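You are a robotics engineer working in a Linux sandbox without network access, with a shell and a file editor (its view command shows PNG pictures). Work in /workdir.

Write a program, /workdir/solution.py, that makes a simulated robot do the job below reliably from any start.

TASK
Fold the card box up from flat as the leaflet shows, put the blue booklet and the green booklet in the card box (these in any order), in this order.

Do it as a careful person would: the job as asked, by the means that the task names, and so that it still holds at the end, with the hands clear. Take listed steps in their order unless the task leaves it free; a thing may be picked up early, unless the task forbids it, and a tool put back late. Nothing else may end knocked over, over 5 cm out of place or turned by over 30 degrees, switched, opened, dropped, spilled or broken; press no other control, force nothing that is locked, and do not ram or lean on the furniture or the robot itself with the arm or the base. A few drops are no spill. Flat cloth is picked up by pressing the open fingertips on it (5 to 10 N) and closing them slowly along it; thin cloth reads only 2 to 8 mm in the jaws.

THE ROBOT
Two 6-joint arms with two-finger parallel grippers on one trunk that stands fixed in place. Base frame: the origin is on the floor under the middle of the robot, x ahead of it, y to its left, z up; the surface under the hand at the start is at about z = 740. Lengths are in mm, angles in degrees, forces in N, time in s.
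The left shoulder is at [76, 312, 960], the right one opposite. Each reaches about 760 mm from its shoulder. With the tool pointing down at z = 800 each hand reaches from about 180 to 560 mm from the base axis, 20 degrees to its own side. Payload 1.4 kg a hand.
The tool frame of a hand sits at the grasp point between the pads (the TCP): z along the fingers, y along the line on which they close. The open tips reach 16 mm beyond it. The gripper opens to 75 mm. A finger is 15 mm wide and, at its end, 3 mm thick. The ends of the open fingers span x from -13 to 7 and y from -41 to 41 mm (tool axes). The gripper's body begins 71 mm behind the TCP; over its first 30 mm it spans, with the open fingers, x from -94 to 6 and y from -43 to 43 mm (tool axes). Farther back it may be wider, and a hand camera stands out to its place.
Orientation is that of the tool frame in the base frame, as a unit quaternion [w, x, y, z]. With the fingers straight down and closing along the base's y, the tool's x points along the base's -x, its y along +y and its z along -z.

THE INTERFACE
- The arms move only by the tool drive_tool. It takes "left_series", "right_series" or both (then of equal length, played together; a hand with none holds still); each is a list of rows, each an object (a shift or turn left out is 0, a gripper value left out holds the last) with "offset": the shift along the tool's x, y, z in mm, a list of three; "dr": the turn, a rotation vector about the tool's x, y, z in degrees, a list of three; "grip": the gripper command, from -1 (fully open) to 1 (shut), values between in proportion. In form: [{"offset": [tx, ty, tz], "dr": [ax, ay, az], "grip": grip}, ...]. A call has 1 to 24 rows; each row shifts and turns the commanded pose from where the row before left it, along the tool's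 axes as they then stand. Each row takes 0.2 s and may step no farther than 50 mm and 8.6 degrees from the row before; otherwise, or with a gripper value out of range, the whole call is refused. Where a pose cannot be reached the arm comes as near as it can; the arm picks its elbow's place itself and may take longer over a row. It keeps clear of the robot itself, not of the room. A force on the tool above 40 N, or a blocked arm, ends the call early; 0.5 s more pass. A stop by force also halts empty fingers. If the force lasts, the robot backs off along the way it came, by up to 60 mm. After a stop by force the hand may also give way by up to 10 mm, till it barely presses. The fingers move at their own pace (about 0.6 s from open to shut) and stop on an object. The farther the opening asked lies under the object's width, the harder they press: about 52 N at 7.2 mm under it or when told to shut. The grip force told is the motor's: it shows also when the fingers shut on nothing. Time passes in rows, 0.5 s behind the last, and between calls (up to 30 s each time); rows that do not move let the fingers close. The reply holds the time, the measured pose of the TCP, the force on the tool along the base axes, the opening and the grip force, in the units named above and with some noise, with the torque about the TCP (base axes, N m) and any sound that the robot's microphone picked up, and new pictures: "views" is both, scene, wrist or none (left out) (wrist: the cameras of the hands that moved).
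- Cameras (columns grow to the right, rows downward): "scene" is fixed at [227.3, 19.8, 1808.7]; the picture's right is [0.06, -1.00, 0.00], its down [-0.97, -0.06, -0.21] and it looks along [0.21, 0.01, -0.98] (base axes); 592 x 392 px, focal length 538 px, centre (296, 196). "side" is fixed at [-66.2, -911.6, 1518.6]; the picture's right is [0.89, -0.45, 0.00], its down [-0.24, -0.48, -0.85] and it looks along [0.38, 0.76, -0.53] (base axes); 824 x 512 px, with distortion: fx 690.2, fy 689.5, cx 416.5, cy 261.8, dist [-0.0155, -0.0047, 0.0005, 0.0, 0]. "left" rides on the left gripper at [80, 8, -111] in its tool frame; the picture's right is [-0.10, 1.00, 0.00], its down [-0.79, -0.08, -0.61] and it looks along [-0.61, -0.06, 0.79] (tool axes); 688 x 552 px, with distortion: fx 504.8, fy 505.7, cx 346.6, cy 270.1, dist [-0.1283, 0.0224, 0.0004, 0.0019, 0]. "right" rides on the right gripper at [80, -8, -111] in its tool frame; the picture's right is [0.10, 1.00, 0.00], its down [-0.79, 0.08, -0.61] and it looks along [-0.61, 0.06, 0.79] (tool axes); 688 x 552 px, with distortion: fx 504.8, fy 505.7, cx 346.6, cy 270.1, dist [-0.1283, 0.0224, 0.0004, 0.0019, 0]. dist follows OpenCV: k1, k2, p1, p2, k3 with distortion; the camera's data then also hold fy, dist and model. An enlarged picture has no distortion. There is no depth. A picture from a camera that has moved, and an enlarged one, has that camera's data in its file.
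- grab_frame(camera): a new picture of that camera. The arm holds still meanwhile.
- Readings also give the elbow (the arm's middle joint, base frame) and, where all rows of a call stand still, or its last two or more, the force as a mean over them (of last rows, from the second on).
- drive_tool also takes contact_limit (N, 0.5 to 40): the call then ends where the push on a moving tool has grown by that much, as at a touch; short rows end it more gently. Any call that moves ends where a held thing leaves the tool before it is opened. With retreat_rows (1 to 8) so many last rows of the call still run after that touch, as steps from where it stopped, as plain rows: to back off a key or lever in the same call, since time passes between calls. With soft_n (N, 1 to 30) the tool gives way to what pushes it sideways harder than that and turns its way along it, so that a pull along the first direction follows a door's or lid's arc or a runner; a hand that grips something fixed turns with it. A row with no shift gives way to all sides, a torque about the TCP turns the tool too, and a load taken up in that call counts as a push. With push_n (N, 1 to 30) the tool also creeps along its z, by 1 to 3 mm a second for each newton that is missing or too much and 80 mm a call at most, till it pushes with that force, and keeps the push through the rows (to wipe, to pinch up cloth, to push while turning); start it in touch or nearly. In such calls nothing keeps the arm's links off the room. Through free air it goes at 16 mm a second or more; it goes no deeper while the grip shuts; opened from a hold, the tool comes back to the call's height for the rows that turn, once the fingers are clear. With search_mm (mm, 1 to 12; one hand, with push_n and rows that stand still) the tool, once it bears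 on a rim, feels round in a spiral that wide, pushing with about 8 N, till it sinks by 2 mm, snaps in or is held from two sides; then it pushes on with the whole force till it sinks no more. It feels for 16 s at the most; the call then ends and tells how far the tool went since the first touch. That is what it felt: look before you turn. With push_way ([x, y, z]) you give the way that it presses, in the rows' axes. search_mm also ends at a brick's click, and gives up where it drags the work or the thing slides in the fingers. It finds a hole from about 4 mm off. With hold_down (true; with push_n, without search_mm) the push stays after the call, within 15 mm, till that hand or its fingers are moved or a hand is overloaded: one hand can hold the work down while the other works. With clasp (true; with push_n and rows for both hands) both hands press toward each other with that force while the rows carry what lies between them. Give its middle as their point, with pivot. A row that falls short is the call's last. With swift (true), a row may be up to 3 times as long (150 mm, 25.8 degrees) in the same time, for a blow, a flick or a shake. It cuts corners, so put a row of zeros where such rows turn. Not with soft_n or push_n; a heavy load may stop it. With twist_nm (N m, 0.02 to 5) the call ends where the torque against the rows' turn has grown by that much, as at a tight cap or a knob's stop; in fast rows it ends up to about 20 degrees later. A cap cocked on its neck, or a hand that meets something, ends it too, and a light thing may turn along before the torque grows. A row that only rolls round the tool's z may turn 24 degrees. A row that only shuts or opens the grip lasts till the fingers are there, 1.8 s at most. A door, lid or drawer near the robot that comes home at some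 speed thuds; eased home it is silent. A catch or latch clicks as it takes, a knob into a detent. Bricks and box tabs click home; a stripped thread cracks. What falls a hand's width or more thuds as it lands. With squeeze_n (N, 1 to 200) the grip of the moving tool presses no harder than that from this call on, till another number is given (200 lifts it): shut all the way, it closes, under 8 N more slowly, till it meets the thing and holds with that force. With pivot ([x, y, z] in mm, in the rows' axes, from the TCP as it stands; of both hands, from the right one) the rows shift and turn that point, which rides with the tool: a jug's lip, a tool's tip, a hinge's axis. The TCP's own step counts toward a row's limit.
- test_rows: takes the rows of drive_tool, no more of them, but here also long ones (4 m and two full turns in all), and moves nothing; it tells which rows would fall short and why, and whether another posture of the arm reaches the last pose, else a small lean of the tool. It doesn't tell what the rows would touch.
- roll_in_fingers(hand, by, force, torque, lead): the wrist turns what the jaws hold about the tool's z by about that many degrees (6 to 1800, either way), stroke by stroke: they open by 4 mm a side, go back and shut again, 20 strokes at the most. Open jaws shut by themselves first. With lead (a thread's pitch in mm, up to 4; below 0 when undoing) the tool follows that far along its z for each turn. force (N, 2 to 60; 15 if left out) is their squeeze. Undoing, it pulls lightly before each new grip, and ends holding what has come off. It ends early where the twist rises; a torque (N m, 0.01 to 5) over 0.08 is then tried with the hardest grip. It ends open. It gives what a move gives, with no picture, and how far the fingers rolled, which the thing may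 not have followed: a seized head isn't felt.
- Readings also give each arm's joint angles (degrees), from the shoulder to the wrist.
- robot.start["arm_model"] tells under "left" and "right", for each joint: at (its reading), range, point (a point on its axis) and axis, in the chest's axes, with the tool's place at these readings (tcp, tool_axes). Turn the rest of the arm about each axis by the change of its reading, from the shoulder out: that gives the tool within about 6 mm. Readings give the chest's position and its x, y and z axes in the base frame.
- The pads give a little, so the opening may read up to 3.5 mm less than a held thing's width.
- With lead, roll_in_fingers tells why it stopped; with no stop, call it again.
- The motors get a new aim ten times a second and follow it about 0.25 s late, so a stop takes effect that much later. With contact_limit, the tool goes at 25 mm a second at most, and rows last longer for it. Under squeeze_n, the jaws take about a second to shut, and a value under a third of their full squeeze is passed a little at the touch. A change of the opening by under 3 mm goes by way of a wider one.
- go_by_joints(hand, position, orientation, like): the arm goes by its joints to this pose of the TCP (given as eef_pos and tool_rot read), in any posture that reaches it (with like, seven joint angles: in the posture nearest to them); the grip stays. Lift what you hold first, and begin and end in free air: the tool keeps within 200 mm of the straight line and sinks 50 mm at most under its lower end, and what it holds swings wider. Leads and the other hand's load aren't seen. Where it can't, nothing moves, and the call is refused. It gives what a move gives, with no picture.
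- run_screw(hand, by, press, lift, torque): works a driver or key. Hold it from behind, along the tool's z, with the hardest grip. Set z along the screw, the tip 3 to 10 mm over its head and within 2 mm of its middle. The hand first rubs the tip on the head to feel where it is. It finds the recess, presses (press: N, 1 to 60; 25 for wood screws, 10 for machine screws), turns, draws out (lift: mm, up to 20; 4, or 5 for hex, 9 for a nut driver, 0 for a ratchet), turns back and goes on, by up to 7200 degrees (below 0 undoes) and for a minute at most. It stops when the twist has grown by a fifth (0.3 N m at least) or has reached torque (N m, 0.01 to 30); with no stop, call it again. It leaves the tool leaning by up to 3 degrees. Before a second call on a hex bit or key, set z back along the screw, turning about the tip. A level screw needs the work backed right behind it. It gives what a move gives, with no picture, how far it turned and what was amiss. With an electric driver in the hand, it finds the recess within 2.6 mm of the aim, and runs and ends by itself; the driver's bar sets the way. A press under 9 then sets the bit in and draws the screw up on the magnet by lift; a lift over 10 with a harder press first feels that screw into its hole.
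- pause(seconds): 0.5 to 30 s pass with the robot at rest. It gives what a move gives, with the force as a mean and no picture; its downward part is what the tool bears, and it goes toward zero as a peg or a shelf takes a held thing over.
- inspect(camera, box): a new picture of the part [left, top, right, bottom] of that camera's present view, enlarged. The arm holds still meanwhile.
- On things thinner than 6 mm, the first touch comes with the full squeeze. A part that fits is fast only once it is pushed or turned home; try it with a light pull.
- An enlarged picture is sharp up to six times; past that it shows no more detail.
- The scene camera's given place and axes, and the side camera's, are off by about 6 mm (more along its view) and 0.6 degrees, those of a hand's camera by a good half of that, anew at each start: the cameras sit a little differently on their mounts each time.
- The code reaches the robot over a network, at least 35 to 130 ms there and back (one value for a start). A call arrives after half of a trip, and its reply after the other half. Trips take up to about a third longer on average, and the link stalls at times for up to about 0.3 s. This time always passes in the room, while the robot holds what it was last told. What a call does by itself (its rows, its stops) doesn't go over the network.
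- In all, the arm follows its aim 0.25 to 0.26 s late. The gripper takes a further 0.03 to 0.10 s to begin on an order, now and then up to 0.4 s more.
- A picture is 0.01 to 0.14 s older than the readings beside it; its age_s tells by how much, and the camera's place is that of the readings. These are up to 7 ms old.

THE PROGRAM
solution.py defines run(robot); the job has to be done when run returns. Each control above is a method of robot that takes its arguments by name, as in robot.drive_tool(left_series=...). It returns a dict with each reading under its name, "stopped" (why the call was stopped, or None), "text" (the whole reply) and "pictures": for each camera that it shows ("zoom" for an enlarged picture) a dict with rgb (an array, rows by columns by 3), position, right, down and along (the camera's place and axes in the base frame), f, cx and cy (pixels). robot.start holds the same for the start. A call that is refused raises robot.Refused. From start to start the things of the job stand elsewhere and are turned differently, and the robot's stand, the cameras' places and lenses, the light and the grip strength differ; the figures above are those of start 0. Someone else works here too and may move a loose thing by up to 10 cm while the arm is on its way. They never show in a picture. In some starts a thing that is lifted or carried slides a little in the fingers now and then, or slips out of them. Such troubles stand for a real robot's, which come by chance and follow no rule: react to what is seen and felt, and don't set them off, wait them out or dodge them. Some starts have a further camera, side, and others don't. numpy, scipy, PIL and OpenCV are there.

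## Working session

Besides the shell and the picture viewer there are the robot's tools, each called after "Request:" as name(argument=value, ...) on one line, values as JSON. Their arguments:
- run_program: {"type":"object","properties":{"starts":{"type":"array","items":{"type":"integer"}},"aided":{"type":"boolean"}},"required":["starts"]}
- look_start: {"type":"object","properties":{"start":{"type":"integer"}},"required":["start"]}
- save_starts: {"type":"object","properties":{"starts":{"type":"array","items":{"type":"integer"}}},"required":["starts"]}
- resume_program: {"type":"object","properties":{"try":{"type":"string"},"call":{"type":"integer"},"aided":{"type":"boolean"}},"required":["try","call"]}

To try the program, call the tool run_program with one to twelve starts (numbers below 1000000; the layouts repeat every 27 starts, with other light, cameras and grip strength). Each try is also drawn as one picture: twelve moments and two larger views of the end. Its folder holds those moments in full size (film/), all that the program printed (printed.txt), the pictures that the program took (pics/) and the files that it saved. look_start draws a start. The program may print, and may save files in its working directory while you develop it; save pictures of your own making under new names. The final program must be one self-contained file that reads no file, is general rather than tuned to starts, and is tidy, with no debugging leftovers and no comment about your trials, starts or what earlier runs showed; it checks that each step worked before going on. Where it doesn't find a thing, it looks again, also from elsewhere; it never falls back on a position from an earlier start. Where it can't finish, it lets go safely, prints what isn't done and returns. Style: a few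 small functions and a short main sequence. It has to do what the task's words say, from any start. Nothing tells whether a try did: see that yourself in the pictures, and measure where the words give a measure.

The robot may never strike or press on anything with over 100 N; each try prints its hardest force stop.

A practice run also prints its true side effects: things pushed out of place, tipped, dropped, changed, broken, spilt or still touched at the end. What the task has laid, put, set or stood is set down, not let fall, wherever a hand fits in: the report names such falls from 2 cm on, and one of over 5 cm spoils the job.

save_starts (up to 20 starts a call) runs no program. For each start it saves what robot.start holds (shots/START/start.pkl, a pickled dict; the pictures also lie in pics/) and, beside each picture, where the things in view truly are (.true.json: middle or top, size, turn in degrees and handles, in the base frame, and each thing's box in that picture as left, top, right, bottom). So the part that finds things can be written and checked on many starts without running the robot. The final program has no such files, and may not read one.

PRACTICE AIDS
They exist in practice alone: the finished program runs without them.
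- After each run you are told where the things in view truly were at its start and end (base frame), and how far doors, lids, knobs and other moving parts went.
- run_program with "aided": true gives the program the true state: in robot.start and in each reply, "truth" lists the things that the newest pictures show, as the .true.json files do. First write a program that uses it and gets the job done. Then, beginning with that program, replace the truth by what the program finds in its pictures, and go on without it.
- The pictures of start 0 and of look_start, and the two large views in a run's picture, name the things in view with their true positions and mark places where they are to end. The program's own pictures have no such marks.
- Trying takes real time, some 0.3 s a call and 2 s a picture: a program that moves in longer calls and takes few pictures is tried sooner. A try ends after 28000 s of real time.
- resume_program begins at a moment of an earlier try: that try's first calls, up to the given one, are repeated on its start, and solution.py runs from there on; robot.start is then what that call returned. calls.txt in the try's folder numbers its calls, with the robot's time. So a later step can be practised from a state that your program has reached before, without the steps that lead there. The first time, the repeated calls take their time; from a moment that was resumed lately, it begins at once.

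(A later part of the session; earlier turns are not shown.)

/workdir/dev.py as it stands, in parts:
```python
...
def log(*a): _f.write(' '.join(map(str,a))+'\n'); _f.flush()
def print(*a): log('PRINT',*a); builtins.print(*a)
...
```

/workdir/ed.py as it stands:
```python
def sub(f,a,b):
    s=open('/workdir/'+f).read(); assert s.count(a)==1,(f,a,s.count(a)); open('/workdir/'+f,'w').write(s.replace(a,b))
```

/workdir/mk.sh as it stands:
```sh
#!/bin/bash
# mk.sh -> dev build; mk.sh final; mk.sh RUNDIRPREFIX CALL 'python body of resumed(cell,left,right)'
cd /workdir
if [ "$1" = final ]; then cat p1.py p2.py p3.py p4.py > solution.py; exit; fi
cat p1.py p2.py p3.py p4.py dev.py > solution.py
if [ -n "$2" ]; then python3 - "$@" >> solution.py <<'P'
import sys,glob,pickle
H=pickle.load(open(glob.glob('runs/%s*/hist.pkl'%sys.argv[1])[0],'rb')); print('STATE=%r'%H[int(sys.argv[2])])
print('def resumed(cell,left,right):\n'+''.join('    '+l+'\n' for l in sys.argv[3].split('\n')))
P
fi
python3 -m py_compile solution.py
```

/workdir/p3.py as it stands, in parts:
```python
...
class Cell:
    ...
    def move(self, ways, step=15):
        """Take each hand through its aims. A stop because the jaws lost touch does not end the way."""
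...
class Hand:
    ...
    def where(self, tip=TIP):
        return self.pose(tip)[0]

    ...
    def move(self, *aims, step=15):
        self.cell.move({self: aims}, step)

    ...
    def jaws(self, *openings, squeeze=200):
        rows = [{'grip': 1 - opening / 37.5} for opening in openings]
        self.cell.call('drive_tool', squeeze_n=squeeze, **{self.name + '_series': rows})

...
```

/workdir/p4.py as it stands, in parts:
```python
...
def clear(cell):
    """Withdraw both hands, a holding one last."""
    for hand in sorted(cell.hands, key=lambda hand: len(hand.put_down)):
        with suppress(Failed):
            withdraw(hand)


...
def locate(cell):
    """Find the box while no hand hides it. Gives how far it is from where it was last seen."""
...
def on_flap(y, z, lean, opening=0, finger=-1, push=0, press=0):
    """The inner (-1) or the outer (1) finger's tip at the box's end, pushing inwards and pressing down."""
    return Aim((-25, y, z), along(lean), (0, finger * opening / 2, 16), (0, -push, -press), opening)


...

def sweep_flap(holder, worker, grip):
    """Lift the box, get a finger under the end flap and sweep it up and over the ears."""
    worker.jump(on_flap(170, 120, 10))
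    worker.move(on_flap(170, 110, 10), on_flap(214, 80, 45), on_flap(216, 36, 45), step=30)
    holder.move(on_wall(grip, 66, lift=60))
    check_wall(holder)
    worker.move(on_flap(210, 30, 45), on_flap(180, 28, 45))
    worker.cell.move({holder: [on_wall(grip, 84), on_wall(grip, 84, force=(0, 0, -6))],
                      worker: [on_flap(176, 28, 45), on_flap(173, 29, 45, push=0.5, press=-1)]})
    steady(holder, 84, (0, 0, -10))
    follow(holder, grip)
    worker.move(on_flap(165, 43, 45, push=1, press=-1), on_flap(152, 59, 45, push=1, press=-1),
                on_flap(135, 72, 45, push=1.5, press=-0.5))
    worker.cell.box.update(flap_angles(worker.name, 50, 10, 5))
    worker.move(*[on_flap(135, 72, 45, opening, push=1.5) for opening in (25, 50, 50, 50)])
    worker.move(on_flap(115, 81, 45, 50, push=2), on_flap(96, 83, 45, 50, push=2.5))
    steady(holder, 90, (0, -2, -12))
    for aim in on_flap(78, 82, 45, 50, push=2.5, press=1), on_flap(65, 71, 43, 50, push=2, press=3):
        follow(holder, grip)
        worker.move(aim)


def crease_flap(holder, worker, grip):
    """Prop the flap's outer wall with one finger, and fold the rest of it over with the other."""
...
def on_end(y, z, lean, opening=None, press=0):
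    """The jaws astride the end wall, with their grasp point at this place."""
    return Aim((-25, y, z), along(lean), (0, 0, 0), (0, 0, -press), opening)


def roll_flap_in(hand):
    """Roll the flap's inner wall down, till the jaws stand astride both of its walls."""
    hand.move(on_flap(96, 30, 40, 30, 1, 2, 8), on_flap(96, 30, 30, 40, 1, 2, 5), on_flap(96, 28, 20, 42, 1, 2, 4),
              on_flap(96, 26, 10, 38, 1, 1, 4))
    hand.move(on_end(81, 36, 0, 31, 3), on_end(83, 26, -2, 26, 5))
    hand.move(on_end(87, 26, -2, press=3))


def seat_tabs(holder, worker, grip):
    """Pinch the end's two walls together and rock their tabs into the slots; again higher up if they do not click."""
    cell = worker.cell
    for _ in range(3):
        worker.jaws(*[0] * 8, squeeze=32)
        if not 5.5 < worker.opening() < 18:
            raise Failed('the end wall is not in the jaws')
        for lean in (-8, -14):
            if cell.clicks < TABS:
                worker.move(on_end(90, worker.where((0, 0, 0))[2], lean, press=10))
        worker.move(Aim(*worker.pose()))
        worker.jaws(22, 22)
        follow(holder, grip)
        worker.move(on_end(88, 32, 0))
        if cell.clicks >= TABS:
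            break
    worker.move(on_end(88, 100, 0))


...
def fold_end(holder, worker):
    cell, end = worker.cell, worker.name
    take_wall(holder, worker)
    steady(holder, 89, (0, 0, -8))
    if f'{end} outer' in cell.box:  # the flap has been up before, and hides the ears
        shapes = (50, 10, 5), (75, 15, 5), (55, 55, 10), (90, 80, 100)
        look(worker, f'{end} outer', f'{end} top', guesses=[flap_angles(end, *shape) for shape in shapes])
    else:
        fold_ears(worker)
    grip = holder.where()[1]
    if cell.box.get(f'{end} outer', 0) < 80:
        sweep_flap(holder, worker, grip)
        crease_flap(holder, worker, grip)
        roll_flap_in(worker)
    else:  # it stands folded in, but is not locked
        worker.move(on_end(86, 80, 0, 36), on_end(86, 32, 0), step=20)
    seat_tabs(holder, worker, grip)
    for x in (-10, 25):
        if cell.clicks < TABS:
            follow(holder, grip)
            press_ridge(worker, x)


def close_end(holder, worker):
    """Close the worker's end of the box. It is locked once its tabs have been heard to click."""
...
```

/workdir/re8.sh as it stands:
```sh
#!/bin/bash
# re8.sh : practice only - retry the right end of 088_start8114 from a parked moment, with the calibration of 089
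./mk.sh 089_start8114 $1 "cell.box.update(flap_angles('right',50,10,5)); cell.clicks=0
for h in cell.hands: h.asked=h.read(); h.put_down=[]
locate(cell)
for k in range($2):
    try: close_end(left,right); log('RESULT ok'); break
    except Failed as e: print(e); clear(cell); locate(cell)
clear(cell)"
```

View /workdir/view/a.png

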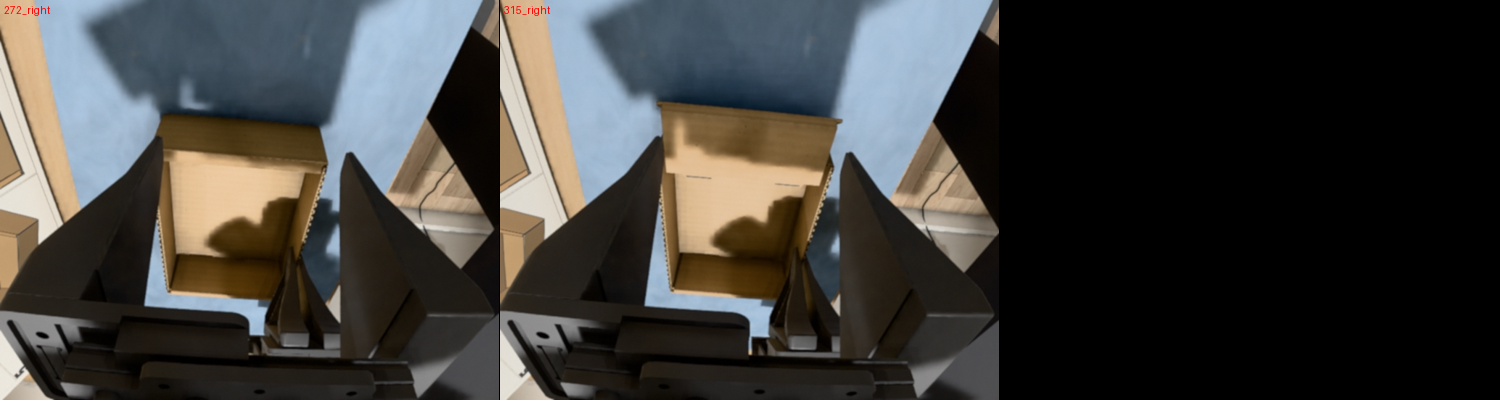

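```bash
cd /workdir && python3 - <<'E'
from ed import sub
sub('p4.py','''def sweep_flap(holder, worker, grip):
    """Lift the box, get a finger under the end flap and sweep it up and over the ears."""
''','''def sweep_flap(holder, worker, grip, span):
    """Lift the box, get a finger under the end flap and sweep it up and over the ears, with the jaws at this span."""
''')
sub('p4.py','''    worker.move(*[on_flap(135, 72, 45, opening, push=1.5) for opening in (25, 50, 50, 50)])
    worker.move(on_flap(115, 81, 45, 50, push=2), on_flap(96, 83, 45, 50, push=2.5))
''','''    worker.move(*[on_flap(135, 72, 45, opening, push=1.5) for opening in (span / 2, span, span, span)])
    worker.move(on_flap(115, 81, 45, span, push=2), on_flap(96, 83, 45, span, push=2.5))
''')
sub('p4.py','''on_flap(78, 82, 45, 50, push=2.5, press=1), on_flap(65, 71, 43, 50, push=2, press=3):''','''on_flap(78, 82, 45, span, push=2.5, press=1), on_flap(65, 71, 43, span, push=2, press=3):''')
sub('p4.py','''    if f'{end} outer' in cell.box:  # the flap has been up before, and hides the ears
''','''    again = f'{end} outer' in cell.box
    if again:  # the flap has been up before, and hides the ears
''')
sub('p4.py','''    if cell.box.get(f'{end} outer', 0) < 80:
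        sweep_flap(holder, worker, grip)
        crease_flap(holder, worker, grip)
        roll_flap_in(worker)
    else:  # it stands folded in, but is not locked
        worker.move(on_end(86, 80, 0, 36), on_end(86, 32, 0), step=20)
''','''    sweep_flap(holder, worker, grip, 72 if again else 50)  # the outer finger has to pass under a creased flap
    crease_flap(holder, worker, grip)
    roll_flap_in(worker)
''')
E
./re8.sh 201 2
```

```text
(no output)
```

Request:
resume_program(try="088_start8114", call=220, aided=true)

```text
start 8114: the program ran to its end; ended at 426 s after 54 calls; force stops 0; side effects: none; picture: runs/094_start8114/film.png
truly, at the start (base frame, mm): card box middle [417.0, 10.0, 753.0], turned -91.0 degrees; blue booklet middle [483.0, 354.0, 762.0], turned 148.0 degrees; card box inside top [421.0, 10.0, 755.0], turned -91.0 degrees; green booklet middle [421.0, -287.0, 763.0], turned -85.0 degrees; card box left front ear middle [335.0, 128.0, 753.0], turned to 0.0 degrees (shut 90.0, open 0.0); card box left outer wall middle [419.0, 128.0, 753.0], turned to 0.0 degrees (shut 90.0, open 0.0); card box front wall middle [332.0, 12.0, 753.0], turned to -0.0 degrees (shut 90.0, open 0.0); card box left wall top middle [419.0, 155.0, 753.0], turned to 0.0 degrees (shut 90.0, open 0.0); card box left inner wall middle [420.0, 182.0, 753.0], turned to 0.0 degrees (shut 90.0, open 0.0); blue work board middle [407.0, 10.0, 746.0], turned -91.0 degrees; card box right front ear middle [331.0, -105.0, 753.0], turned to 0.0 degrees (shut 90.0, open 0.0); card box left back ear middle [503.0, 126.0, 753.0], turned to 0.0 degrees (shut 90.0, open 0.0); card box back wall middle [503.0, 9.0, 753.0], turned to -0.0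 degrees (shut 90.0, open 0.0); card box right outer wall middle [416.0, -107.0, 753.0], turned to 0.0 degrees (shut 90.0, open 0.0); card box right wall top middle [415.0, -135.0, 753.0], turned to 0.0 degrees (shut 90.0, open 0.0); card box right inner wall middle [415.0, -161.0, 753.0], turned to 0.0 degrees (shut 90.0, open 0.0)
truly, at the end (base frame, mm): card box middle [404.0, 15.0, 753.0], turned -87.0 degrees; blue booklet middle [483.0, 357.0, 762.0], turned 148.0 degrees; card box inside top [408.0, 15.0, 755.0], turned -87.0 degrees; green booklet middle [421.0, -286.0, 763.0], turned -85.0 degrees; blue paste cloth middle [582.0, -620.0, 767.0], its own corners [[643.0, -620.0, 755.0], [602.0, -696.0, 746.0], [651.0, -654.0, 746.0], [542.0, -529.0, 741.0]], 20% lying open; card box left wall top middle [400.0, 105.0, 802.0], turned to 79.8 degrees (shut 90.0, open 0.0); card box left outer wall middle [400.0, 109.0, 778.0], turned to 89.5 degrees (shut 90.0, open 0.0); card box left inner wall middle [400.0, 102.0, 779.0], turned to 99.2 degrees (shut 90.0, open 0.0)
truly, parts that move: card box left front ear turns from 90 (shut) to 0 (open) degrees: 0 at the start, 0 to 89.5 on the way, 89.5 at the end; card box left outer wall turns from 90 (shut) to 0 (open) degrees: 0 at the start, 0 to 89.5 on the way, 89.5 at the end; card box front wall turns from 90 (shut) to 0 (open) degrees: -0 at the start, -0 to 89.2 on the way, 88.8 at the end; card box left wall top turns from 90 (shut) to 0 (open) degrees: 0 at the start, 0 to 79.8 on the way, 79.8 at the end; card box left inner wall turns from 90 (shut) to 0 (open) degrees: 0 at the start, 0 to 99.3 on the way, 99.2 at the end; card box right front ear turns from 90 (shut) to 0 (open) degrees: 0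 at the start, 0 to 90 on the way, 89.5 at the end; card box left back ear turns from 90 (shut) to 0 (open) degrees: 0 at the start, 0 to 89.5 on the way, 89.5 at the end; card box back wall turns from 90 (shut) to 0 (open) degrees: -0 at the start, -0 to 89 on the way, 89 at the end
```

```bash
cd /workdir && sed -n '12,$p' runs/094_start8114/log.txt | cut -c1-190
```

```text
215 sweep_fla:2 r [-25 171 120] e [0 1 0] op74.9 lbe89 box[0.2 3.4 0.3]
216 sweep_fla:3 r [-23 217 39] e [2 1 3] op0.0  box[0.2 3.4 0.3]
217 sweep_fla:4 l [-72 39 76] e [-2 2 -4] op1.9 rwt65 riw90 row87 box[-7.8 6.3 0.3] t20
218 sweep_fla:6 r [-25 181 26] e [0 1 -2] op0.0 fw83 rwt54 riw63 rfe86 row52 box[-5.8 6.3 0.3] t17
219 sweep_fla:7 l [-65 37 23] e [-1 0 0] op1.9  box[-1.8 3.4 0.3]
219 sweep_fla:7 r [-25 171 31] e [0 -2 2] op0.0  box[-1.8 3.4 0.3]
220 steady:5 l [-65 38 22] e [-1 1 -1] op1.9  box[-1.8 3.4 0.3]
221 sweep_fla:11 r [-26 130 75] e [-1 -5 3] op0.0  box[-1.8 2.2 0.3]
222 sweep_fla:14 r [-26 131 75] e [-1 -4 3] op71.8  box[-1.8 2.2 0.3]
223 sweep_fla:15 r [-27 91 86] e [-2 -5 3] op71.8  box[-1.8 2.2 0.3]
224 steady:5 l [-63 37 22] e [-1 -1 0] op1.9 fw89 box[-1.8 2.2 0.3]
225 sweep_fla:19 r [-26 74 84] e [-1 -4 2] op71.8  box[-1.8 2.7 0.3]
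226 sweep_fla:19 r [-27 65 65] e [-2 0 -6] op71.8  box[-1.8 2.7 0.3]
227 crease_fl:5 r [-27 99 25] e [-2 3 -8] op42.0 rfe87 row69 box[-1.8 2.7 0.3]
228 crease_fl:5 r [-28 98 23] e [-3 2 -10] op34.1 rwt57 row71 box[-1.8 2.7 0.3]
229 crease_fl:5 r [-28 96 26] e [-3 0 -7] op28.4 rwt28 riw97 row76 box[-1.8 2.7 0.3]
230 crease_fl:5 r [-28 96 26] e [-3 0 -4] op26.8 rwt14 riw111 row78 box[-1.8 2.6 0.3]
   NOTE 232 stopped in row 8 (right hand): the held thing left the tool; the commanded pose is now the measured one
   STOP 232 stopped in row 8 (right hand): the held thing left the tool; the comma
233 roll_flap:2 r [-26 95 24] e [-1 -1 -2] op37.6 rwt44 riw88 row81 box[-0.8 2.7 0.3]
234 roll_flap:4 r [-26 80 19] e [-1 -3 -7] op25.6 rwt67 riw93 row88 box[-0.8 2.7 0.3]
235 roll_flap:5 r [-26 82 20] e [-1 -5 -6] op25.6  box[-0.8 2.7 0.3]
236 seat_tabs:4 r op8.9 riw112 rfe89 row90 box[0.2 2.7 0.3]
237 seat_tabs:9 r [-25 85 18] e [0 -5 -1] op9.5 rwt69 riw110 box[0.2 3.7 0.3]
238 seat_tabs:9 r [-21 82 19] e [4 -8 1] op11.4  box[3.2 6.7 1.3]
239 seat_tabs:10 r [-25 85 6] e [1 1 2] op10.6  box[4.2 6.7 1.3]
240 seat_tabs:11 r op21.8 riw100 box[4.2 5.7 1.3]
241 seat_tabs:13 r [-24 83 27] e [1 -5 -5] op21.8 rwt67 riw96 row88 box[2.2 2.9 0.3]
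242 seat_tabs:4 r op8.3 rwt69 riw110 row90 box[2.2 2.9 0.3]
243 seat_tabs:9 r [-24 84 23] e [1 -6 -5] op9.2 rwt74 riw105 box[3.2 5.9 0.3]
   NOTE 244 heard: click, click
244 seat_tabs:9 r [-20 81 23] e [5 -9 0] op11.8 rwt79 riw101 box[5.2 8.9 1.3]
245 seat_tabs:10 r [-26 83 9] e [0 0 1] op10.8  box[5.2 8.9 1.3]
246 seat_tabs:11 r op22.3  box[5.2 7.9 1.3]
247 seat_tabs:13 r [-27 85 29] e [-2 -3 -3] op22.3  box[5.2 6.8 1.3]
248 seat_tabs:16 r [-27 87 96] e [-2 -1 -4] op22.3  box[5.2 6.8 1.3]
RESULT ok
249 withdraw:8 r op50.3  box[5.2 6.8 1.3]
250 withdraw:11 r [-33 86 134] e [-1 -1 -5] op50.3  box[5.2 6.8 1.3]
251 park:4 r [-141 504 186] e [2 2 -2] op50.3  box[4.2 5.8 1.3]
252 withdraw:5 l [-57 38 24] e [5 1 2] op1.9  box[4.2 5.8 1.3]
253 withdraw:8 l op29.8  box[4.2 5.8 1.3]
254 withdraw:11 l [-60 74 107] e [-2 2 -3] op29.8  box[4.2 5.8 1.3]
255 park:4 l [-111 457 186] e [-1 0 -2] op29.8  box[4.2 5.8 1.3]
END 255  [79 342 9] [17 -301 10]
```

```bash
cd /workdir && cat > re9.sh <<'E'
#!/bin/bash
# practice only: break off at a call of a dev run, let go, and close that end again.  re9.sh RUN CALL holder worker
./mk.sh $1 $2 "clear(cell); locate(cell)
for k in range(3):
    try: close_end($3,$4); log('RESULT ok'); break
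    except Failed as e: print(e); clear(cell); locate(cell)
clear(cell)"
E
chmod +x re9.sh; ./re9.sh 089_start8114 178 left right
```

```text
(no output)
```

Request:
resume_program(try="089_start8114", call=178, aided=true)

```text
start 8114: the program ran to its end; ended at 368 s after 54 calls; force stops 0; side effects: none; picture: runs/095_start8114/film.png
truly, at the start (base frame, mm): card box middle [417.0, 10.0, 753.0], turned -91.0 degrees; blue booklet middle [483.0, 354.0, 762.0], turned 148.0 degrees; card box inside top [421.0, 10.0, 755.0], turned -91.0 degrees; green booklet middle [421.0, -287.0, 763.0], turned -85.0 degrees; card box left front ear middle [335.0, 128.0, 753.0], turned to 0.0 degrees (shut 90.0, open 0.0); card box left outer wall middle [419.0, 128.0, 753.0], turned to 0.0 degrees (shut 90.0, open 0.0); card box front wall middle [332.0, 12.0, 753.0], turned to -0.0 degrees (shut 90.0, open 0.0); card box left wall top middle [419.0, 155.0, 753.0], turned to 0.0 degrees (shut 90.0, open 0.0); card box left inner wall middle [420.0, 182.0, 753.0], turned to 0.0 degrees (shut 90.0, open 0.0); blue work board middle [407.0, 10.0, 746.0], turned -91.0 degrees; card box right front ear middle [331.0, -105.0, 753.0], turned to 0.0 degrees (shut 90.0, open 0.0); card box left back ear middle [503.0, 126.0, 753.0], turned to 0.0 degrees (shut 90.0, open 0.0); card box back wall middle [503.0, 9.0, 753.0], turned to -0.0 degrees (shut 90.0, open 0.0); card box right outer wall middle [416.0, -107.0, 753.0], turned to 0.0 degrees (shut 90.0, open 0.0); card box right wall top middle [415.0, -135.0, 753.0], turned to 0.0 degrees (shut 90.0, open 0.0); card box right inner wall middle [415.0, -161.0, 753.0], turned to 0.0 degrees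 (shut 90.0, open 0.0)
truly, at the end (base frame, mm): card box middle [390.0, 11.0, 753.0], turned -88.0 degrees; blue booklet middle [484.0, 356.0, 762.0], turned 148.0 degrees; card box inside top [394.0, 11.0, 755.0], turned -88.0 degrees; green booklet middle [421.0, -287.0, 763.0], turned -85.0 degrees; blue paste cloth middle [582.0, -620.0, 767.0], its own corners [[643.0, -620.0, 755.0], [602.0, -696.0, 746.0], [651.0, -654.0, 746.0], [542.0, -529.0, 741.0]], 20% lying open; card box left wall top middle [387.0, 101.0, 802.0], turned to 80.3 degrees (shut 90.0, open 0.0); card box left front ear middle [352.0, 100.0, 776.0], turned to 89.5 degrees (shut 90.0, open 0.0); card box left outer wall middle [387.0, 105.0, 778.0], turned to 89.5 degrees (shut 90.0, open 0.0); card box left inner wall middle [387.0, 97.0, 779.0], turned to 98.7 degrees (shut 90.0, open 0.0); card box left back ear middle [423.0, 102.0, 778.0], turned to 89.5 degrees (shut 90.0, open 0.0)
truly, parts that move: card box left front ear turns from 90 (shut) to 0 (open) degrees: 0 at the start, 0 to 156.6 on the way, 89.5 at the end; card box left outer wall turns from 90 (shut) to 0 (open) degrees: 0 at the start, -0.4 to 90.6 on the way, 89.5 at the end; card box front wall turns from 90 (shut) to 0 (open) degrees: -0 at the start, -0 to 93.9 on the way, 89.6 at the end; card box left wall top turns from 90 (shut) to 0 (open) degrees: 0 at the start, 0 to 99.4 on the way, 80.3 at the end; card box left inner wall turns from 90 (shut) to 0 (open) degrees: 0 at the start, 0 to 110.7 on the way, 98.7 at the end; card box right front ear turns from 90 (shut) to 0 (open) degrees: 0 at the start, 0 to 159 on the way, 89.5 at the end; card box left back ear turns from 90 (shut) to 0 (open)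 degrees: 0 at the start, -13.8 to 157.1 on the way, 89.5 at the end; card box back wall turns from 90 (shut) to 0 (open) degrees: -0 at the start, -0 to 143.1 on the way, 86.8 at the end
```

```bash
cd /workdir && grep -v "withdraw\|park\|look\|steady\|take_wall" runs/095_start8114/log.txt | cut -c1-150; ./re9.sh 089_start8114 186 left right
```

```text
186 FIT n [359, 346]  [385.3 25.7 2.1] box[-2.5 -0.2 -0.9]
190 FIT n [101, 102, 102] front 83.4/84.0 [384.5 26.5 1.9] box[-1.6 -1 -0.7]
198 FIT n [115, 93, 92, 94] right outer 44.6/43.7 right top 15.1/0.8 [382.5 23.5 1.7] box[-0.7 3 0.5]
199 sweep_fla:2 r [-25 171 119] e [0 1 -1] op74.6  box[-0.7 3 0.5]
200 sweep_fla:3 r [-24 215 37] e [1 -1 1] op0.1  box[-0.7 3 0.5]
201 sweep_fla:4 l [-73 38 77] e [-3 2 -3] op1.9 fw83 box[-7.7 6 0.5] t17
202 sweep_fla:6 r [-26 180 26] e [-1 0 -2] op0.1 rfe88 box[-7.7 6 0.5] t17
203 sweep_fla:7 l [-66 37 23] e [-2 2 0] op1.9  box[-3.7 4 0.5]
203 sweep_fla:7 r [-25 171 30] e [0 -2 1] op0.1  box[-3.7 4 0.5]
205 sweep_fla:11 r [-25 131 74] e [0 -4 2] op0.1 row61 box[-3.7 1.5 0.5]
206 sweep_fla:14 r [-25 131 75] e [0 -4 3] op71.9 rwt2 box[-3.7 1.5 0.5]
207 sweep_fla:15 r [-26 92 82] e [-1 -4 -1] op71.9 row88 rbe89 box[-3.7 1.5 0.5]
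209 sweep_fla:19 r [-26 79 80] e [-1 1 -2] op71.9 riw9 rwt12 row90 rfe90 box[-3.7 2.5 0.5]
210 sweep_fla:19 r [-26 66 72] e [-1 1 1] op72.1 riw12 rwt35 box[-3.7 2.2 0.5]
211 crease_fl:5 r [-25 94 35] e [0 -2 2] op41.8 rwt47 box[-3.7 2.2 0.5]
212 crease_fl:5 r [-25 91 37] e [0 -5 4] op34.4 riw11 rwt52 box[-3.7 2.2 0.5]
213 crease_fl:5 r [-25 92 34] e [0 -4 1] op27.7 rwt66 box[-2.7 2.3 0.5]
214 crease_fl:5 r [-24 93 26] e [1 -3 -4] op24.4 rwt99 box[-2.7 2.2 0.5]
216 roll_flap:2 r [-25 92 27] e [0 -4 1] op37.9 riw15 box[-2.7 2.2 0.5]
217 roll_flap:4 r [-24 80 28] e [1 -3 2] op25.7 riw56 box[-2.7 2.2 0.5]
218 roll_flap:5 r [-23 81 28] e [2 -6 2] op25.7  box[-2.7 2.2 0.5]
219 seat_tabs:4 r op8.6 riw110 rwt69 box[-2.7 2.2 0.5]
220 seat_tabs:9 r [-23 86 28] e [2 -4 -1] op9.8 riw106 rwt73 box[-2.7 2.2 0.5]
   NOTE 221 heard: click, click
221 seat_tabs:9 r [-22 85 27] e [3 -5 0] op12.7 riw100 rwt80 box[-1.7 3.2 0.5]
222 seat_tabs:10 r [-27 88 13] e [0 0 1] op11.9  box[-1.7 3.2 0.5]
223 seat_tabs:11 r op22.3 riw98 box[-1.7 3.2 0.5]
224 seat_tabs:13 r [-27 88 30] e [-2 0 -2] op22.3  box[-1.7 2.2 0.5]
225 seat_tabs:16 r [-26 89 96] e [-1 1 -4] op22.3  box[-1.7 2.2 0.5]
RESULT ok
END 232  [94 345 9] [31 -298 10]
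```

Request:
resume_program(try="089_start8114", call=186, aided=true)

```text
start 8114: the program ran to its end; ended at 377 s after 54 calls; force stops 0; side effects: none; picture: runs/096_start8114/film.png
truly, at the start (base frame, mm): card box middle [417.0, 10.0, 753.0], turned -91.0 degrees; blue booklet middle [483.0, 354.0, 762.0], turned 148.0 degrees; card box inside top [421.0, 10.0, 755.0], turned -91.0 degrees; green booklet middle [421.0, -287.0, 763.0], turned -85.0 degrees; card box left front ear middle [335.0, 128.0, 753.0], turned to 0.0 degrees (shut 90.0, open 0.0); card box left outer wall middle [419.0, 128.0, 753.0], turned to 0.0 degrees (shut 90.0, open 0.0); card box front wall middle [332.0, 12.0, 753.0], turned to -0.0 degrees (shut 90.0, open 0.0); card box left wall top middle [419.0, 155.0, 753.0], turned to 0.0 degrees (shut 90.0, open 0.0); card box left inner wall middle [420.0, 182.0, 753.0], turned to 0.0 degrees (shut 90.0, open 0.0); blue work board middle [407.0, 10.0, 746.0], turned -91.0 degrees; card box right front ear middle [331.0, -105.0, 753.0], turned to 0.0 degrees (shut 90.0, open 0.0); card box left back ear middle [503.0, 126.0, 753.0], turned to 0.0 degrees (shut 90.0, open 0.0); card box back wall middle [503.0, 9.0, 753.0], turned to -0.0 degrees (shut 90.0, open 0.0); card box right outer wall middle [416.0, -107.0, 753.0], turned to 0.0 degrees (shut 90.0, open 0.0); card box right wall top middle [415.0, -135.0, 753.0], turned to 0.0 degrees (shut 90.0, open 0.0); card box right inner wall middle [415.0, -161.0, 753.0], turned to 0.0 degrees (shut 90.0, open 0.0)
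truly, at the end (base frame, mm): card box middle [391.0, 9.0, 753.0], turned -89.0 degrees; blue booklet middle [484.0, 356.0, 762.0], turned 148.0 degrees; card box inside top [395.0, 9.0, 755.0], turned -89.0 degrees; green booklet middle [421.0, -287.0, 763.0], turned -85.0 degrees; blue paste cloth middle [582.0, -620.0, 767.0], its own corners [[643.0, -620.0, 755.0], [602.0, -696.0, 746.0], [651.0, -654.0, 746.0], [542.0, -529.0, 741.0]], 20% lying open; card box left wall top middle [389.0, 100.0, 802.0], turned to 80.4 degrees (shut 90.0, open 0.0); card box left front ear middle [354.0, 99.0, 776.0], turned to 89.5 degrees (shut 90.0, open 0.0); card box left outer wall middle [389.0, 103.0, 778.0], turned to 89.5 degrees (shut 90.0, open 0.0); card box left inner wall middle [389.0, 96.0, 779.0], turned to 98.6 degrees (shut 90.0, open 0.0)
truly, parts that move: card box left front ear turns from 90 (shut) to 0 (open) degrees: 0 at the start, 0 to 89.5 on the way, 89.5 at the end; card box left outer wall turns from 90 (shut) to 0 (open) degrees: 0 at the start, 0 to 89.5 on the way, 89.5 at the end; card box front wall turns from 90 (shut) to 0 (open) degrees: -0 at the start, -0 to 89.9 on the way, 89.9 at the end; card box left wall top turns from 90 (shut) to 0 (open) degrees: 0 at the start, 0 to 80.4 on the way, 80.4 at the end; card box left inner wall turns from 90 (shut) to 0 (open) degrees: 0 at the start, 0 to 98.8 on the way, 98.6 at the end; card box right front ear turns from 90 (shut) to 0 (open) degrees: 0 at the start, 0 to 90.1 on the way, 89.5 at the end; card box left back ear turns from 90 (shut) to 0 (open) degrees: 0 at the start, 0 to 89.5 on the way, 89.5 at the end; card box back wall turns from 90 (shut) to 0 (open) degrees: -0 at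 the start, -0 to 86.8 on the way, 86.8 at the end
```

```bash
cd /workdir && grep -v "withdraw\|park\|look\|steady\|take_wall" runs/096_start8114/log.txt | cut -c1-150
```

```text
194 FIT n [312, 286]  [385.6 25.4 1.2] box[-3.7 0.2 0]
198 FIT n [107, 105, 105] front 84.0/84.0 [382.6 26.5 1.5] box[-0.7 -0.9 -0.3]
206 FIT n [140, 84, 106, 84] right outer 52.5/51.2 right top 7.9/55.9 [382.1 22.3 1] box[-1.2 3.2 0.2]
207 sweep_fla:2 r [-25 171 119] e [0 1 -1] op74.7  box[-1.2 3.2 0.2]
208 sweep_fla:3 r [-25 217 37] e [0 1 1] op0.0  box[-1.2 3.2 0.2]
209 sweep_fla:4 l [-72 37 78] e [-2 2 -3] op2.0 fw83 box[-7.2 6.2 0.2] t17
210 sweep_fla:6 r [-25 181 25] e [0 1 -3] op0.0  box[-7.2 6.2 0.2] t17
211 sweep_fla:7 l [-65 37 22] e [-1 1 0] op2.0  box[-1.2 4.2 0.2]
211 sweep_fla:7 r [-26 171 31] e [-1 -2 2] op0.0  box[-1.2 4.2 0.2]
213 sweep_fla:11 r [-25 131 75] e [0 -4 3] op0.0  box[-1.2 2 0.2]
214 sweep_fla:14 r [-26 131 76] e [-1 -4 4] op71.7  box[-1.2 2 0.2]
215 sweep_fla:15 r [-27 92 86] e [-2 -4 3] op71.7 row60 box[-1.2 2 0.2]
217 sweep_fla:19 r [-26 75 83] e [-1 -3 1] op71.7 rwt62 row67 box[-1.2 2.9 0.2]
218 sweep_fla:19 r [-26 64 68] e [-1 -1 -3] op71.7 rwt81 riw4 box[-1.2 2.9 0.2]
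219 crease_fl:5 r [-25 96 30] e [0 0 -3] op42.1 row78 box[-1.2 3 0.2]
220 crease_fl:5 r [-25 95 28] e [0 -1 -5] op34.4 rwt90 row80 box[-1.2 3 0.2]
221 crease_fl:5 r [-25 95 28] e [0 -1 -5] op27.3 rwt96 row83 riw7 rbe88 box[-1.2 3 0.2]
222 crease_fl:5 r [-25 94 28] e [0 -2 -2] op24.8 riw10 box[-1.2 3 0.2]
224 roll_flap:2 r [-26 91 28] e [-1 -5 2] op37.8 rwt99 row90 riw14 box[-1.2 3 0.2]
225 roll_flap:4 r [-24 79 27] e [1 -4 1] op26.1 riw56 box[-1.2 3 0.2]
226 roll_flap:5 r [-24 80 27] e [1 -7 1] op26.1  box[-1.2 3 0.2]
227 seat_tabs:4 r op8.8 rwt74 riw105 box[-1.2 3 0.2]
228 seat_tabs:9 r [-24 86 26] e [1 -4 -1] op9.7 rwt77 riw102 box[-1.2 3 0.2]
   NOTE 229 heard: click, click
229 seat_tabs:9 r [-23 85 26] e [2 -5 -1] op12.7 rwt80 riw99 box[-0.2 4 1.2]
230 seat_tabs:10 r [-29 88 12] e [-1 0 2] op11.9  box[-0.2 4 1.2]
231 seat_tabs:11 r op22.0 riw98 box[-0.2 4 1.2]
232 seat_tabs:13 r [-26 88 30] e [-1 0 -2] op22.0  box[-0.2 4 1.2]
233 seat_tabs:16 r [-26 88 96] e [-1 0 -4] op22.0  box[-0.2 4 1.2]
RESULT ok
END 240  [93 347 9] [30 -296 10]
```

```bash
cd /workdir && python3 - <<'E'
from ed import sub
sub('p4.py','''    for _ in range(3):
        worker.jaws(*[0] * 8, squeeze=32)''','''    for height in (32, 37, 42):
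        worker.jaws(*[0] * 8, squeeze=32)''')
sub('p4.py','''        worker.move(on_end(88, 32, 0))
''','''        worker.move(on_end(88, height, 0))
''')
E
for r in 067_start8 068_start10 068_start14; do echo == $r; grep "roll_fl\|press_rid\|click\|fold_end\|crease_fl" runs/$r/log.txt | tail -18 | cut -c1-120; done
```

```text
== 067_start8
184 crease_fl:5 r [-24 92 33] e [1 -4 0] op42.0 rwt53 box[-4.3 1.2 -1.2]
185 crease_fl:5 r [-24 91 33] e [1 -5 0] op34.7 rwt60 riw10 box[-4.3 1.2 -1.2]
186 crease_fl:5 r [-24 92 32] e [1 -4 -1] op27.0 rwt72 box[-4.3 1.2 -1.2]
188 crease_fl:5 r [-23 94 26] e [2 -2 -4] op24.5 row88 rwt99 box[-3.3 2.3 -1.2]
190 roll_flap:5 r [-27 93 23] e [-2 -3 -3] op38.2 riw24 box[-3.3 2.6 -1.2]
191 roll_flap:7 r [-23 81 24] e [2 -2 -2] op25.0 rwt94 riw65 box[-3.3 2.6 -1.2]
192 roll_flap:8 r [-22 85 22] e [3 -2 -4] op26.0 rwt81 riw84 box[-3.3 2.6 -1.2]
193 roll_flap:9 r op9.0 row90 rwt67 riw112 box[-3.3 2.6 -1.2]
194 roll_flap:14 r [-20 85 19] e [5 -5 -2] op10.0 rwt70 riw110 box[-1.3 4.6 -0.2]
195 roll_flap:14 r [-18 84 19] e [7 -6 0] op13.4  box[-0.3 5.6 0.8]
196 roll_flap:15 r [-23 87 6] e [0 1 2] op13.1  box[-0.3 5.6 0.8]
197 roll_flap:16 r op22.2 rwt75 riw103 box[-0.3 5.6 0.8]
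198 roll_flap:17 r [-28 89 92] e [-3 1 -8] op22.1  box[-0.3 5.6 -0.2]
199 press_rid:3 r [-8 85 104] e [2 -1 -1] op22.1  box[-0.3 4.3 -0.2]
200 press_rid:4 r [-9 86 63] e [1 0 1] op0.3  box[-0.3 4.3 -0.2]
   NOTE 201 heard: click, click
201 press_rid:7 r [-11 88 50] e [-1 2 -2] op0.3 rwt80 riw98 box[-0.3 4.3 -0.2]
202 press_rid:8 r [-11 87 102] e [-1 1 -3] op0.3  box[-0.3 4.3 -0.2]
== 068_start10
186 crease_fl:5 r [-24 91 35] e [1 -5 2] op42.2 rwt49 box[-4.5 0.7 -1]
187 crease_fl:5 r [-23 92 36] e [2 -4 3] op34.4 rwt56 riw11 box[-4.5 1.8 -1]
188 crease_fl:5 r [-23 92 34] e [2 -4 1] op27.8 rwt67 box[-4.5 1.8 -1]
190 crease_fl:5 r [-22 94 27] e [3 -2 -3] op25.0 row87 rwt99 box[-2.5 1.8 -1]
192 roll_flap:5 r [-24 91 23] e [1 -5 -3] op38.0 riw25 box[-2.5 2.9 -1]
193 roll_flap:7 r [-23 79 24] e [2 -4 -2] op25.6 rwt96 riw62 box[-2.5 2.9 -1]
194 roll_flap:8 r [-23 81 20] e [2 -6 -6] op26.6 rwt94 riw65 box[-2.5 1.9 -1]
195 roll_flap:9 r op9.0 row90 rwt70 riw109 box[-3.5 2.9 -1]
196 roll_flap:14 r [-22 85 19] e [3 -5 -1] op9.7  box[-1.5 3.9 0]
197 roll_flap:14 r [-19 84 20] e [6 -6 1] op13.0  box[-0.5 5.9 0]
198 roll_flap:15 r [-24 86 5] e [0 0 1] op12.6  box[-0.5 5.9 0]
199 roll_flap:16 r op22.1 rwt77 riw102 box[0.5 5.9 0]
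200 roll_flap:17 r [-27 90 91] e [-2 2 -9] op22.2 riw100 box[0.5 4.9 0]
201 press_rid:3 r [-9 85 103] e [1 -1 -2] op22.2  box[0.5 4.3 0]
202 press_rid:4 r [-10 85 64] e [0 -1 2] op0.0 rwt78 box[-0.5 4.3 0]
   NOTE 203 heard: click, click
203 press_rid:7 r [-12 88 51] e [-2 2 -1] op0.0 rwt81 riw98 box[-0.5 4.3 0]
204 press_rid:8 r [-10 86 102] e [0 0 -3] op0.0  box[-0.5 4.3 0]
== 068_start14
180 crease_fl:5 r [-25 92 36] e [0 -4 3] op42.1 rwt50 box[-0.3 0.5 -0.8]
181 crease_fl:5 r [-25 92 36] e [0 -4 3] op34.5 rwt57 riw10 box[-0.3 0.5 -0.8]
182 crease_fl:5 r [-25 92 35] e [0 -4 2] op27.7 rwt66 box[-0.3 0.4 0.2]
184 crease_fl:5 r [-24 93 27] e [1 -3 -3] op24.2 rwt95 riw12 box[0.7 0.4 -0.8]
186 roll_flap:5 r [-25 92 22] e [0 -4 -4] op38.3 rwt99 riw25 box[0.7 2.1 0.2]
188 roll_flap:7 r [-24 81 23] e [1 -2 -3] op25.8 row88 rwt86 riw77 box[1.7 2.1 0.2]
189 roll_flap:8 r [-23 82 21] e [2 -5 -5] op25.8  box[1.7 2.1 0.2]
190 roll_flap:9 r op8.7 row90 rwt68 riw111 box[1.7 2.1 0.2]
191 roll_flap:14 r [-21 84 20] e [4 -6 -1] op9.6 rwt71 riw108 box[3.7 5.1 0.2]
192 roll_flap:14 r [-17 80 19] e [8 -10 -1] op12.4 rwt76 riw104 box[6.7 8.1 1.2]
193 roll_flap:15 r [-21 83 6] e [1 0 2] op11.9  box[6.7 8.1 1.2]
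194 roll_flap:16 r op21.4 riw102 box[6.7 6.1 1.2]
195 roll_flap:17 r [-27 88 91] e [-2 0 -9] op21.4  box[5.7 6.1 1.2]
196 press_rid:3 r [-9 87 103] e [1 1 -2] op21.4  box[5.7 3.1 1.2]
197 press_rid:4 r [-10 85 65] e [0 -1 3] op0.3  box[5.7 3.1 1.2]
   NOTE 198 heard: click, click
198 press_rid:7 r [-11 88 51] e [-1 2 -1] op0.3 rwt81 riw97 box[5.7 4.1 0.2]
199 press_rid:8 r [-12 87 101] e [-2 1 -4] op0.3  box[5.7 3.1 0.2]
```

```bash
cd /workdir && cat > re10.sh <<'E'
#!/bin/bash
./mk.sh $1 $2 "cell.laid=set(); seat_tabs(left,right,left.where()[1]); log('RESULT',cell.clicks)"
E
chmod +x re10.sh; ./re10.sh 068_start14 189
```

```text
(no output)
```

Request:
resume_program(try="068_start14", call=189, aided=true)

```text
start 14: the program ran to its end; ended at 340 s after 18 calls; force stops 0; side effects: order box front is still touched; picture: runs/097_start14/film.png
truly, at the start (base frame, mm): card box middle [417.0, 10.0, 753.0], turned -91.0 degrees; blue booklet middle [483.0, 354.0, 762.0], turned 148.0 degrees; card box inside top [421.0, 10.0, 755.0], turned -91.0 degrees; green booklet middle [421.0, -287.0, 763.0], turned -85.0 degrees; card box right front ear middle [331.0, -105.0, 753.0], turned to 0.0 degrees (shut 90.0, open 0.0); card box right outer wall middle [416.0, -107.0, 753.0], turned to 0.0 degrees (shut 90.0, open 0.0); card box right wall top middle [415.0, -135.0, 753.0], turned to 0.0 degrees (shut 90.0, open 0.0); card box right inner wall middle [415.0, -161.0, 753.0], turned to 0.0 degrees (shut 90.0, open 0.0); card box front wall middle [332.0, 12.0, 753.0], turned to -0.0 degrees (shut 90.0, open 0.0); blue work board middle [407.0, 10.0, 746.0], turned -91.0 degrees; card box right back ear middle [500.0, -108.0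, 753.0], turned to 0.0 degrees (shut 90.0, open 0.0); card box back wall middle [503.0, 9.0, 753.0], turned to -0.0 degrees (shut 90.0, open 0.0); card box left front ear middle [335.0, 128.0, 753.0], turned to 0.0 degrees (shut 90.0, open 0.0); card box left outer wall middle [419.0, 128.0, 753.0], turned to 0.0 degrees (shut 90.0, open 0.0); card box left wall top middle [419.0, 155.0, 753.0], turned to 0.0 degrees (shut 90.0, open 0.0); card box left back ear middle [503.0, 126.0, 753.0], turned to 0.0 degrees (shut 90.0, open 0.0)
truly, at the end (base frame, mm): card box middle [409.0, 15.0, 754.0], turned -90.0 degrees; blue booklet middle [483.0, 356.0, 762.0], turned 148.0 degrees; card box inside top [413.0, 15.0, 755.0], turned -90.0 degrees; green booklet middle [421.0, -287.0, 763.0], turned -85.0 degrees; card box front wall middle [347.0, 15.0, 778.0], turned to 88.4 degrees (shut 90.0, open 0.0); card box right wall top middle [409.0, -76.0, 802.0], turned to 80.6 degrees (shut 90.0, open 0.0); card box left front ear middle [375.0, 105.0, 777.0], turned to 89.5 degrees (shut 90.0, open 0.0); card box right front ear middle [373.0, -75.0, 777.0], turned to 89.5 degrees (shut 90.0, open 0.0); card box right inner wall middle [409.0, -72.0, 779.0], turned to 98.4 degrees (shut 90.0, open 0.0); card box right outer wall middle [409.0, -79.0, 778.0], turned to 89.4 degrees (shut 90.0, open 0.0); card box left inner wall middle [410.0, 101.0, 779.0], turned to 97.4 degrees (shut 90.0, open 0.0); card box left wall top middle [410.0, 105.0, 802.0], turned to 81.7 degrees (shut 90.0, open 0.0); card box left outer wall middle [410.0, 108.0, 778.0], turned to 89.4 degrees (shut 90.0, open 0.0); blue work board middle [407.0, 10.0, 746.0], turned -91.0 degrees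; card box right back ear middle [445.0, -76.0, 778.0], turned to 89.5 degrees (shut 90.0, open 0.0); card box left back ear middle [446.0, 105.0, 778.0], turned to 89.5 degrees (shut 90.0, open 0.0)
truly, parts that move: card box right front ear turns from 90 (shut) to 0 (open) degrees: 0 at the start, 0 to 162.4 on the way, 89.5 at the end; card box right outer wall turns from 90 (shut) to 0 (open) degrees: 0 at the start, 0 to 90.6 on the way, 89.4 at the end; card box right wall top turns from 90 (shut) to 0 (open) degrees: 0 at the start, 0 to 99.6 on the way, 80.6 at the end; card box right inner wall turns from 90 (shut) to 0 (open) degrees: 0 at the start, 0 to 111.9 on the way, 98.4 at the end; card box front wall turns from 90 (shut) to 0 (open) degrees: -0 at the start, -0 to 92.3 on the way, 88.4 at the end; card box right back ear turns from 90 (shut) to 0 (open) degrees: 0 at the start, -15.9 to 157.7 on the way, 89.5 at the end; card box back wall turns from 90 (shut) to 0 (open) degrees: -0 at the start, -0 to 143.9 on the way, 84.5 at the end; card box left front ear turns from 90 (shut) to 0 (open) degrees: 0 at the start, 0 to 157.8 on the way, 89.5 at the end
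```

```bash
cd /workdir && cat runs/097_start14/log.txt | cut -c1-130; ./re10.sh 068_start10 194
```

```text
190 seat_tabs:4 r op8.6 rfe89 riw111 row90 rwt68 fw88 lfe89 rbe89 liw97 lwt81 low89 lbe89 box[1.7 2.1 0.2]
191 seat_tabs:9 r [-21 83 20] e [4 -7 -1] op9.7 riw109 rwt71 box[3.7 5.1 0.2]
192 seat_tabs:9 r [-17 81 19] e [8 -9 0] op12.3 riw105 rwt74 box[5.7 8.1 1.2]
193 seat_tabs:10 r [-22 83 5] e [1 0 2] op11.3  box[6.7 8.1 1.2]
   NOTE 194 right hand out of reach, approached as far as the arm can: row 1 (row 1: the arm can't take that pose from this postur
194 seat_tabs:11 r op21.7 rwt70 box[5.7 5.1 1.2]
195 seat_tabs:13 r [-24 83 24] e [1 -5 -8] op21.8 riw94 row88 box[3.7 1.8 0.2]
196 seat_tabs:4 r op8.7 riw110 box[3.7 1.8 0.2]
197 seat_tabs:9 r [-22 83 20] e [3 -7 -4] op9.7 riw105 row90 rwt74 box[5.7 4.8 0.2]
198 seat_tabs:9 r [-19 80 19] e [6 -10 0] op12.7 riw103 rwt77 box[7.7 8.8 1.2]
199 seat_tabs:10 r [-24 82 5] e [0 0 2] op12.2  box[7.7 8.8 1.2]
200 seat_tabs:11 r op21.7  box[6.7 4.8 1.2]
201 seat_tabs:13 r [-27 87 29] e [-2 -1 -8] op21.7  box[5.7 4.8 1.2]
202 seat_tabs:4 r op8.9  box[5.7 3.8 0.2]
   NOTE 203 heard: click, click
203 seat_tabs:9 r [-27 83 26] e [-2 -7 -3] op9.3 riw99 rwt80 box[6.7 5.8 1.2]
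204 seat_tabs:10 r [-33 83 11] e [0 -1 1] op9.2  box[6.7 5.8 1.2]
205 seat_tabs:11 r op22.3  box[6.7 5.8 1.2]
206 seat_tabs:13 r [-28 88 34] e [-3 0 -8] op22.3  box[6.7 4.2 1.2]
207 seat_tabs:16 r [-29 87 93] e [-4 -1 -7] op22.3  box[6.7 4.2 1.2]
RESULT 2
END 207  [74 341 8] [12 -302 9]
```

Request:
resume_program(try="068_start10", call=194, aided=true)

```text
start 10: the program ran to its end; ended at 327 s after 11 calls; force stops 0; side effects: order box front is still touched; picture: runs/098_start10/film.png
truly, at the start (base frame, mm): card box middle [462.0, 23.0, 753.0], turned -90.0 degrees; blue booklet middle [504.0, 341.0, 763.0], turned -124.0 degrees; card box inside top [466.0, 23.0, 755.0], turned -90.0 degrees; green booklet middle [402.0, -260.0, 763.0], turned 87.0 degrees; card box right front ear middle [378.0, -94.0, 753.0], turned to 0.0 degrees (shut 90.0, open 0.0); card box front wall middle [376.0, 23.0, 753.0], turned to 0.0 degrees (shut 90.0, open 0.0); card box right outer wall middle [462.0, -95.0, 753.0], turned to 0.0 degrees (shut 90.0, open 0.0); card box right wall top middle [462.0, -122.0, 753.0], turned to 0.0 degrees (shut 90.0, open 0.0); card box right inner wall middle [462.0, -149.0, 753.0], turned to 0.0 degrees (shut 90.0, open 0.0); blue work board middle [452.0, 23.0, 746.0], turned -90.0 degrees; card box right back ear middle [546.0, -94.0, 753.0], turned to 0.0 degrees (shut 90.0, open 0.0); card box left front ear middle [378.0, 140.0, 753.0], turned to 0.0 degrees (shut 90.0, open 0.0); card box back wall middle [548.0, 23.0, 753.0], turned to 0.0 degrees (shut 90.0, open 0.0); card box left outer wall middle [462.0, 141.0, 753.0], turned to 0.0 degrees (shut 90.0, open 0.0); card box left wall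 top middle [462.0, 168.0, 753.0], turned to 0.0 degrees (shut 90.0, open 0.0); card box left inner wall middle [462.0, 195.0, 753.0], turned to 0.0 degrees (shut 90.0, open 0.0)
truly, at the end (base frame, mm): card box middle [388.0, 16.0, 754.0], turned -89.0 degrees; blue booklet middle [504.0, 341.0, 763.0], turned -123.0 degrees; card box inside top [392.0, 16.0, 756.0], turned -89.0 degrees; green booklet middle [402.0, -260.0, 763.0], turned 87.0 degrees; card box front wall middle [326.0, 16.0, 778.0], turned to 89.0 degrees (shut 90.0, open 0.0); card box right wall top middle [389.0, -74.0, 803.0], turned to 79.9 degrees (shut 90.0, open 0.0); card box left front ear middle [352.0, 106.0, 777.0], turned to 89.5 degrees (shut 90.0, open 0.0); card box right front ear middle [354.0, -74.0, 778.0], turned to 89.5 degrees (shut 90.0, open 0.0); card box right inner wall middle [389.0, -70.0, 780.0], turned to 99.1 degrees (shut 90.0, open 0.0); card box right outer wall middle [389.0, -77.0, 779.0], turned to 89.5 degrees (shut 90.0, open 0.0); card box left inner wall middle [387.0, 103.0, 779.0], turned to 98.5 degrees (shut 90.0, open 0.0); card box left wall top middle [387.0, 107.0, 802.0], turned to 80.5 degrees (shut 90.0, open 0.0); card box left outer wall middle [387.0, 110.0, 778.0], turned to 89.5 degrees (shut 90.0, open 0.0); card box right back ear middle [424.0, -73.0, 778.0], turned to 89.5 degrees (shut 90.0, open 0.0); card box left back ear middle [422.0, 107.0, 777.0], turned to 89.5 degrees (shut 90.0, open 0.0); card box back wall middle [450.0, 17.0, 778.0], turned to 88.9 degrees (shut 90.0, open 0.0)
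truly, parts that move: card box right front ear turns from 90 (shut) to 0 (open) degrees: 0 at the start, 0 to 158.8 on the way, 89.5 at the end; card box front wall turns from 90 (shut) to 0 (open) degrees: 0 at the start, 0 to 93.9 on the way, 89 at the end; card box right outer wall turns from 90 (shut) to 0 (open) degrees: 0 at the start, 0 to 90.6 on the way, 89.5 at the end; card box right wall top turns from 90 (shut) to 0 (open) degrees: 0 at the start, 0 to 99.9 on the way, 79.9 at the end; card box right inner wall turns from 90 (shut) to 0 (open) degrees: 0 at the start, 0 to 110.3 on the way, 99.1 at the end; card box right back ear turns from 90 (shut) to 0 (open) degrees: 0 at the start, -29.2 to 159.1 on the way, 89.5 at the end; card box left front ear turns from 90 (shut) to 0 (open) degrees: 0 at the start, 0 to 156.6 on the way, 89.5 at the end; card box back wall turns from 90 (shut) to 0 (open) degrees: 0 at the start, 0 to 149.1 on the way, 88.9 at the end
```

```bash
cd /workdir && cat runs/098_start10/log.txt | cut -c1-130
```

```text
195 seat_tabs:4 r op8.8 rfe89 riw110 row90 rwt69 fw89 rbe89 lfe89 liw98 lwt80 low89 lbe89 bw88 box[-3.5 2.9 -1]
196 seat_tabs:9 r [-22 85 19] e [3 -5 -1] op9.9  box[-1.5 3.9 0]
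197 seat_tabs:9 r [-19 84 20] e [6 -6 1] op12.9  box[-0.5 5.9 0]
198 seat_tabs:10 r [-23 86 5] e [0 0 1] op12.6  box[0.5 5.9 1]
199 seat_tabs:11 r op22.4 riw103 rwt76 box[0.5 4.9 0]
200 seat_tabs:13 r [-26 92 24] e [-1 4 -8] op22.4 riw101 box[0.5 2.8 0]
   NOTE 201 heard: click, click
201 seat_tabs:4 r op8.9 rwt80 box[0.5 0.8 0]
202 seat_tabs:10 r [-31 89 9] e [0 -1 -1] op8.9  box[0.5 0.8 0]
203 seat_tabs:11 r op21.6 riw99 box[0.5 0.8 0]
204 seat_tabs:13 r [-28 93 27] e [-3 5 -10] op21.6  box[0.5 2.2 0]
205 seat_tabs:16 r [-26 90 91] e [-1 2 -9] op21.6  box[0.5 2.2 0]
RESULT 2
END 205  [116 325 9] [14 -276 9]
```

```bash
cd /workdir && python3 - <<'E'
from ed import sub
sub('p4.py','for height in (32, 37, 42):','for height in (36, 40, 44):')
E
./mk.sh final; python3 -m py_compile solution.py; awk 'length>120' solution.py; python3 -m pyflakes solution.py 2>&1 | head; mkdir -p old/v77; cp p?.py solution.py old/v77/; md5sum solution.py; grep -n -i "truth\|open(\|pickle" solution.py
```

```text
python3.13: No module named pyflakes
b331a56945174a528199001e0ffa18b1  solution.py
```

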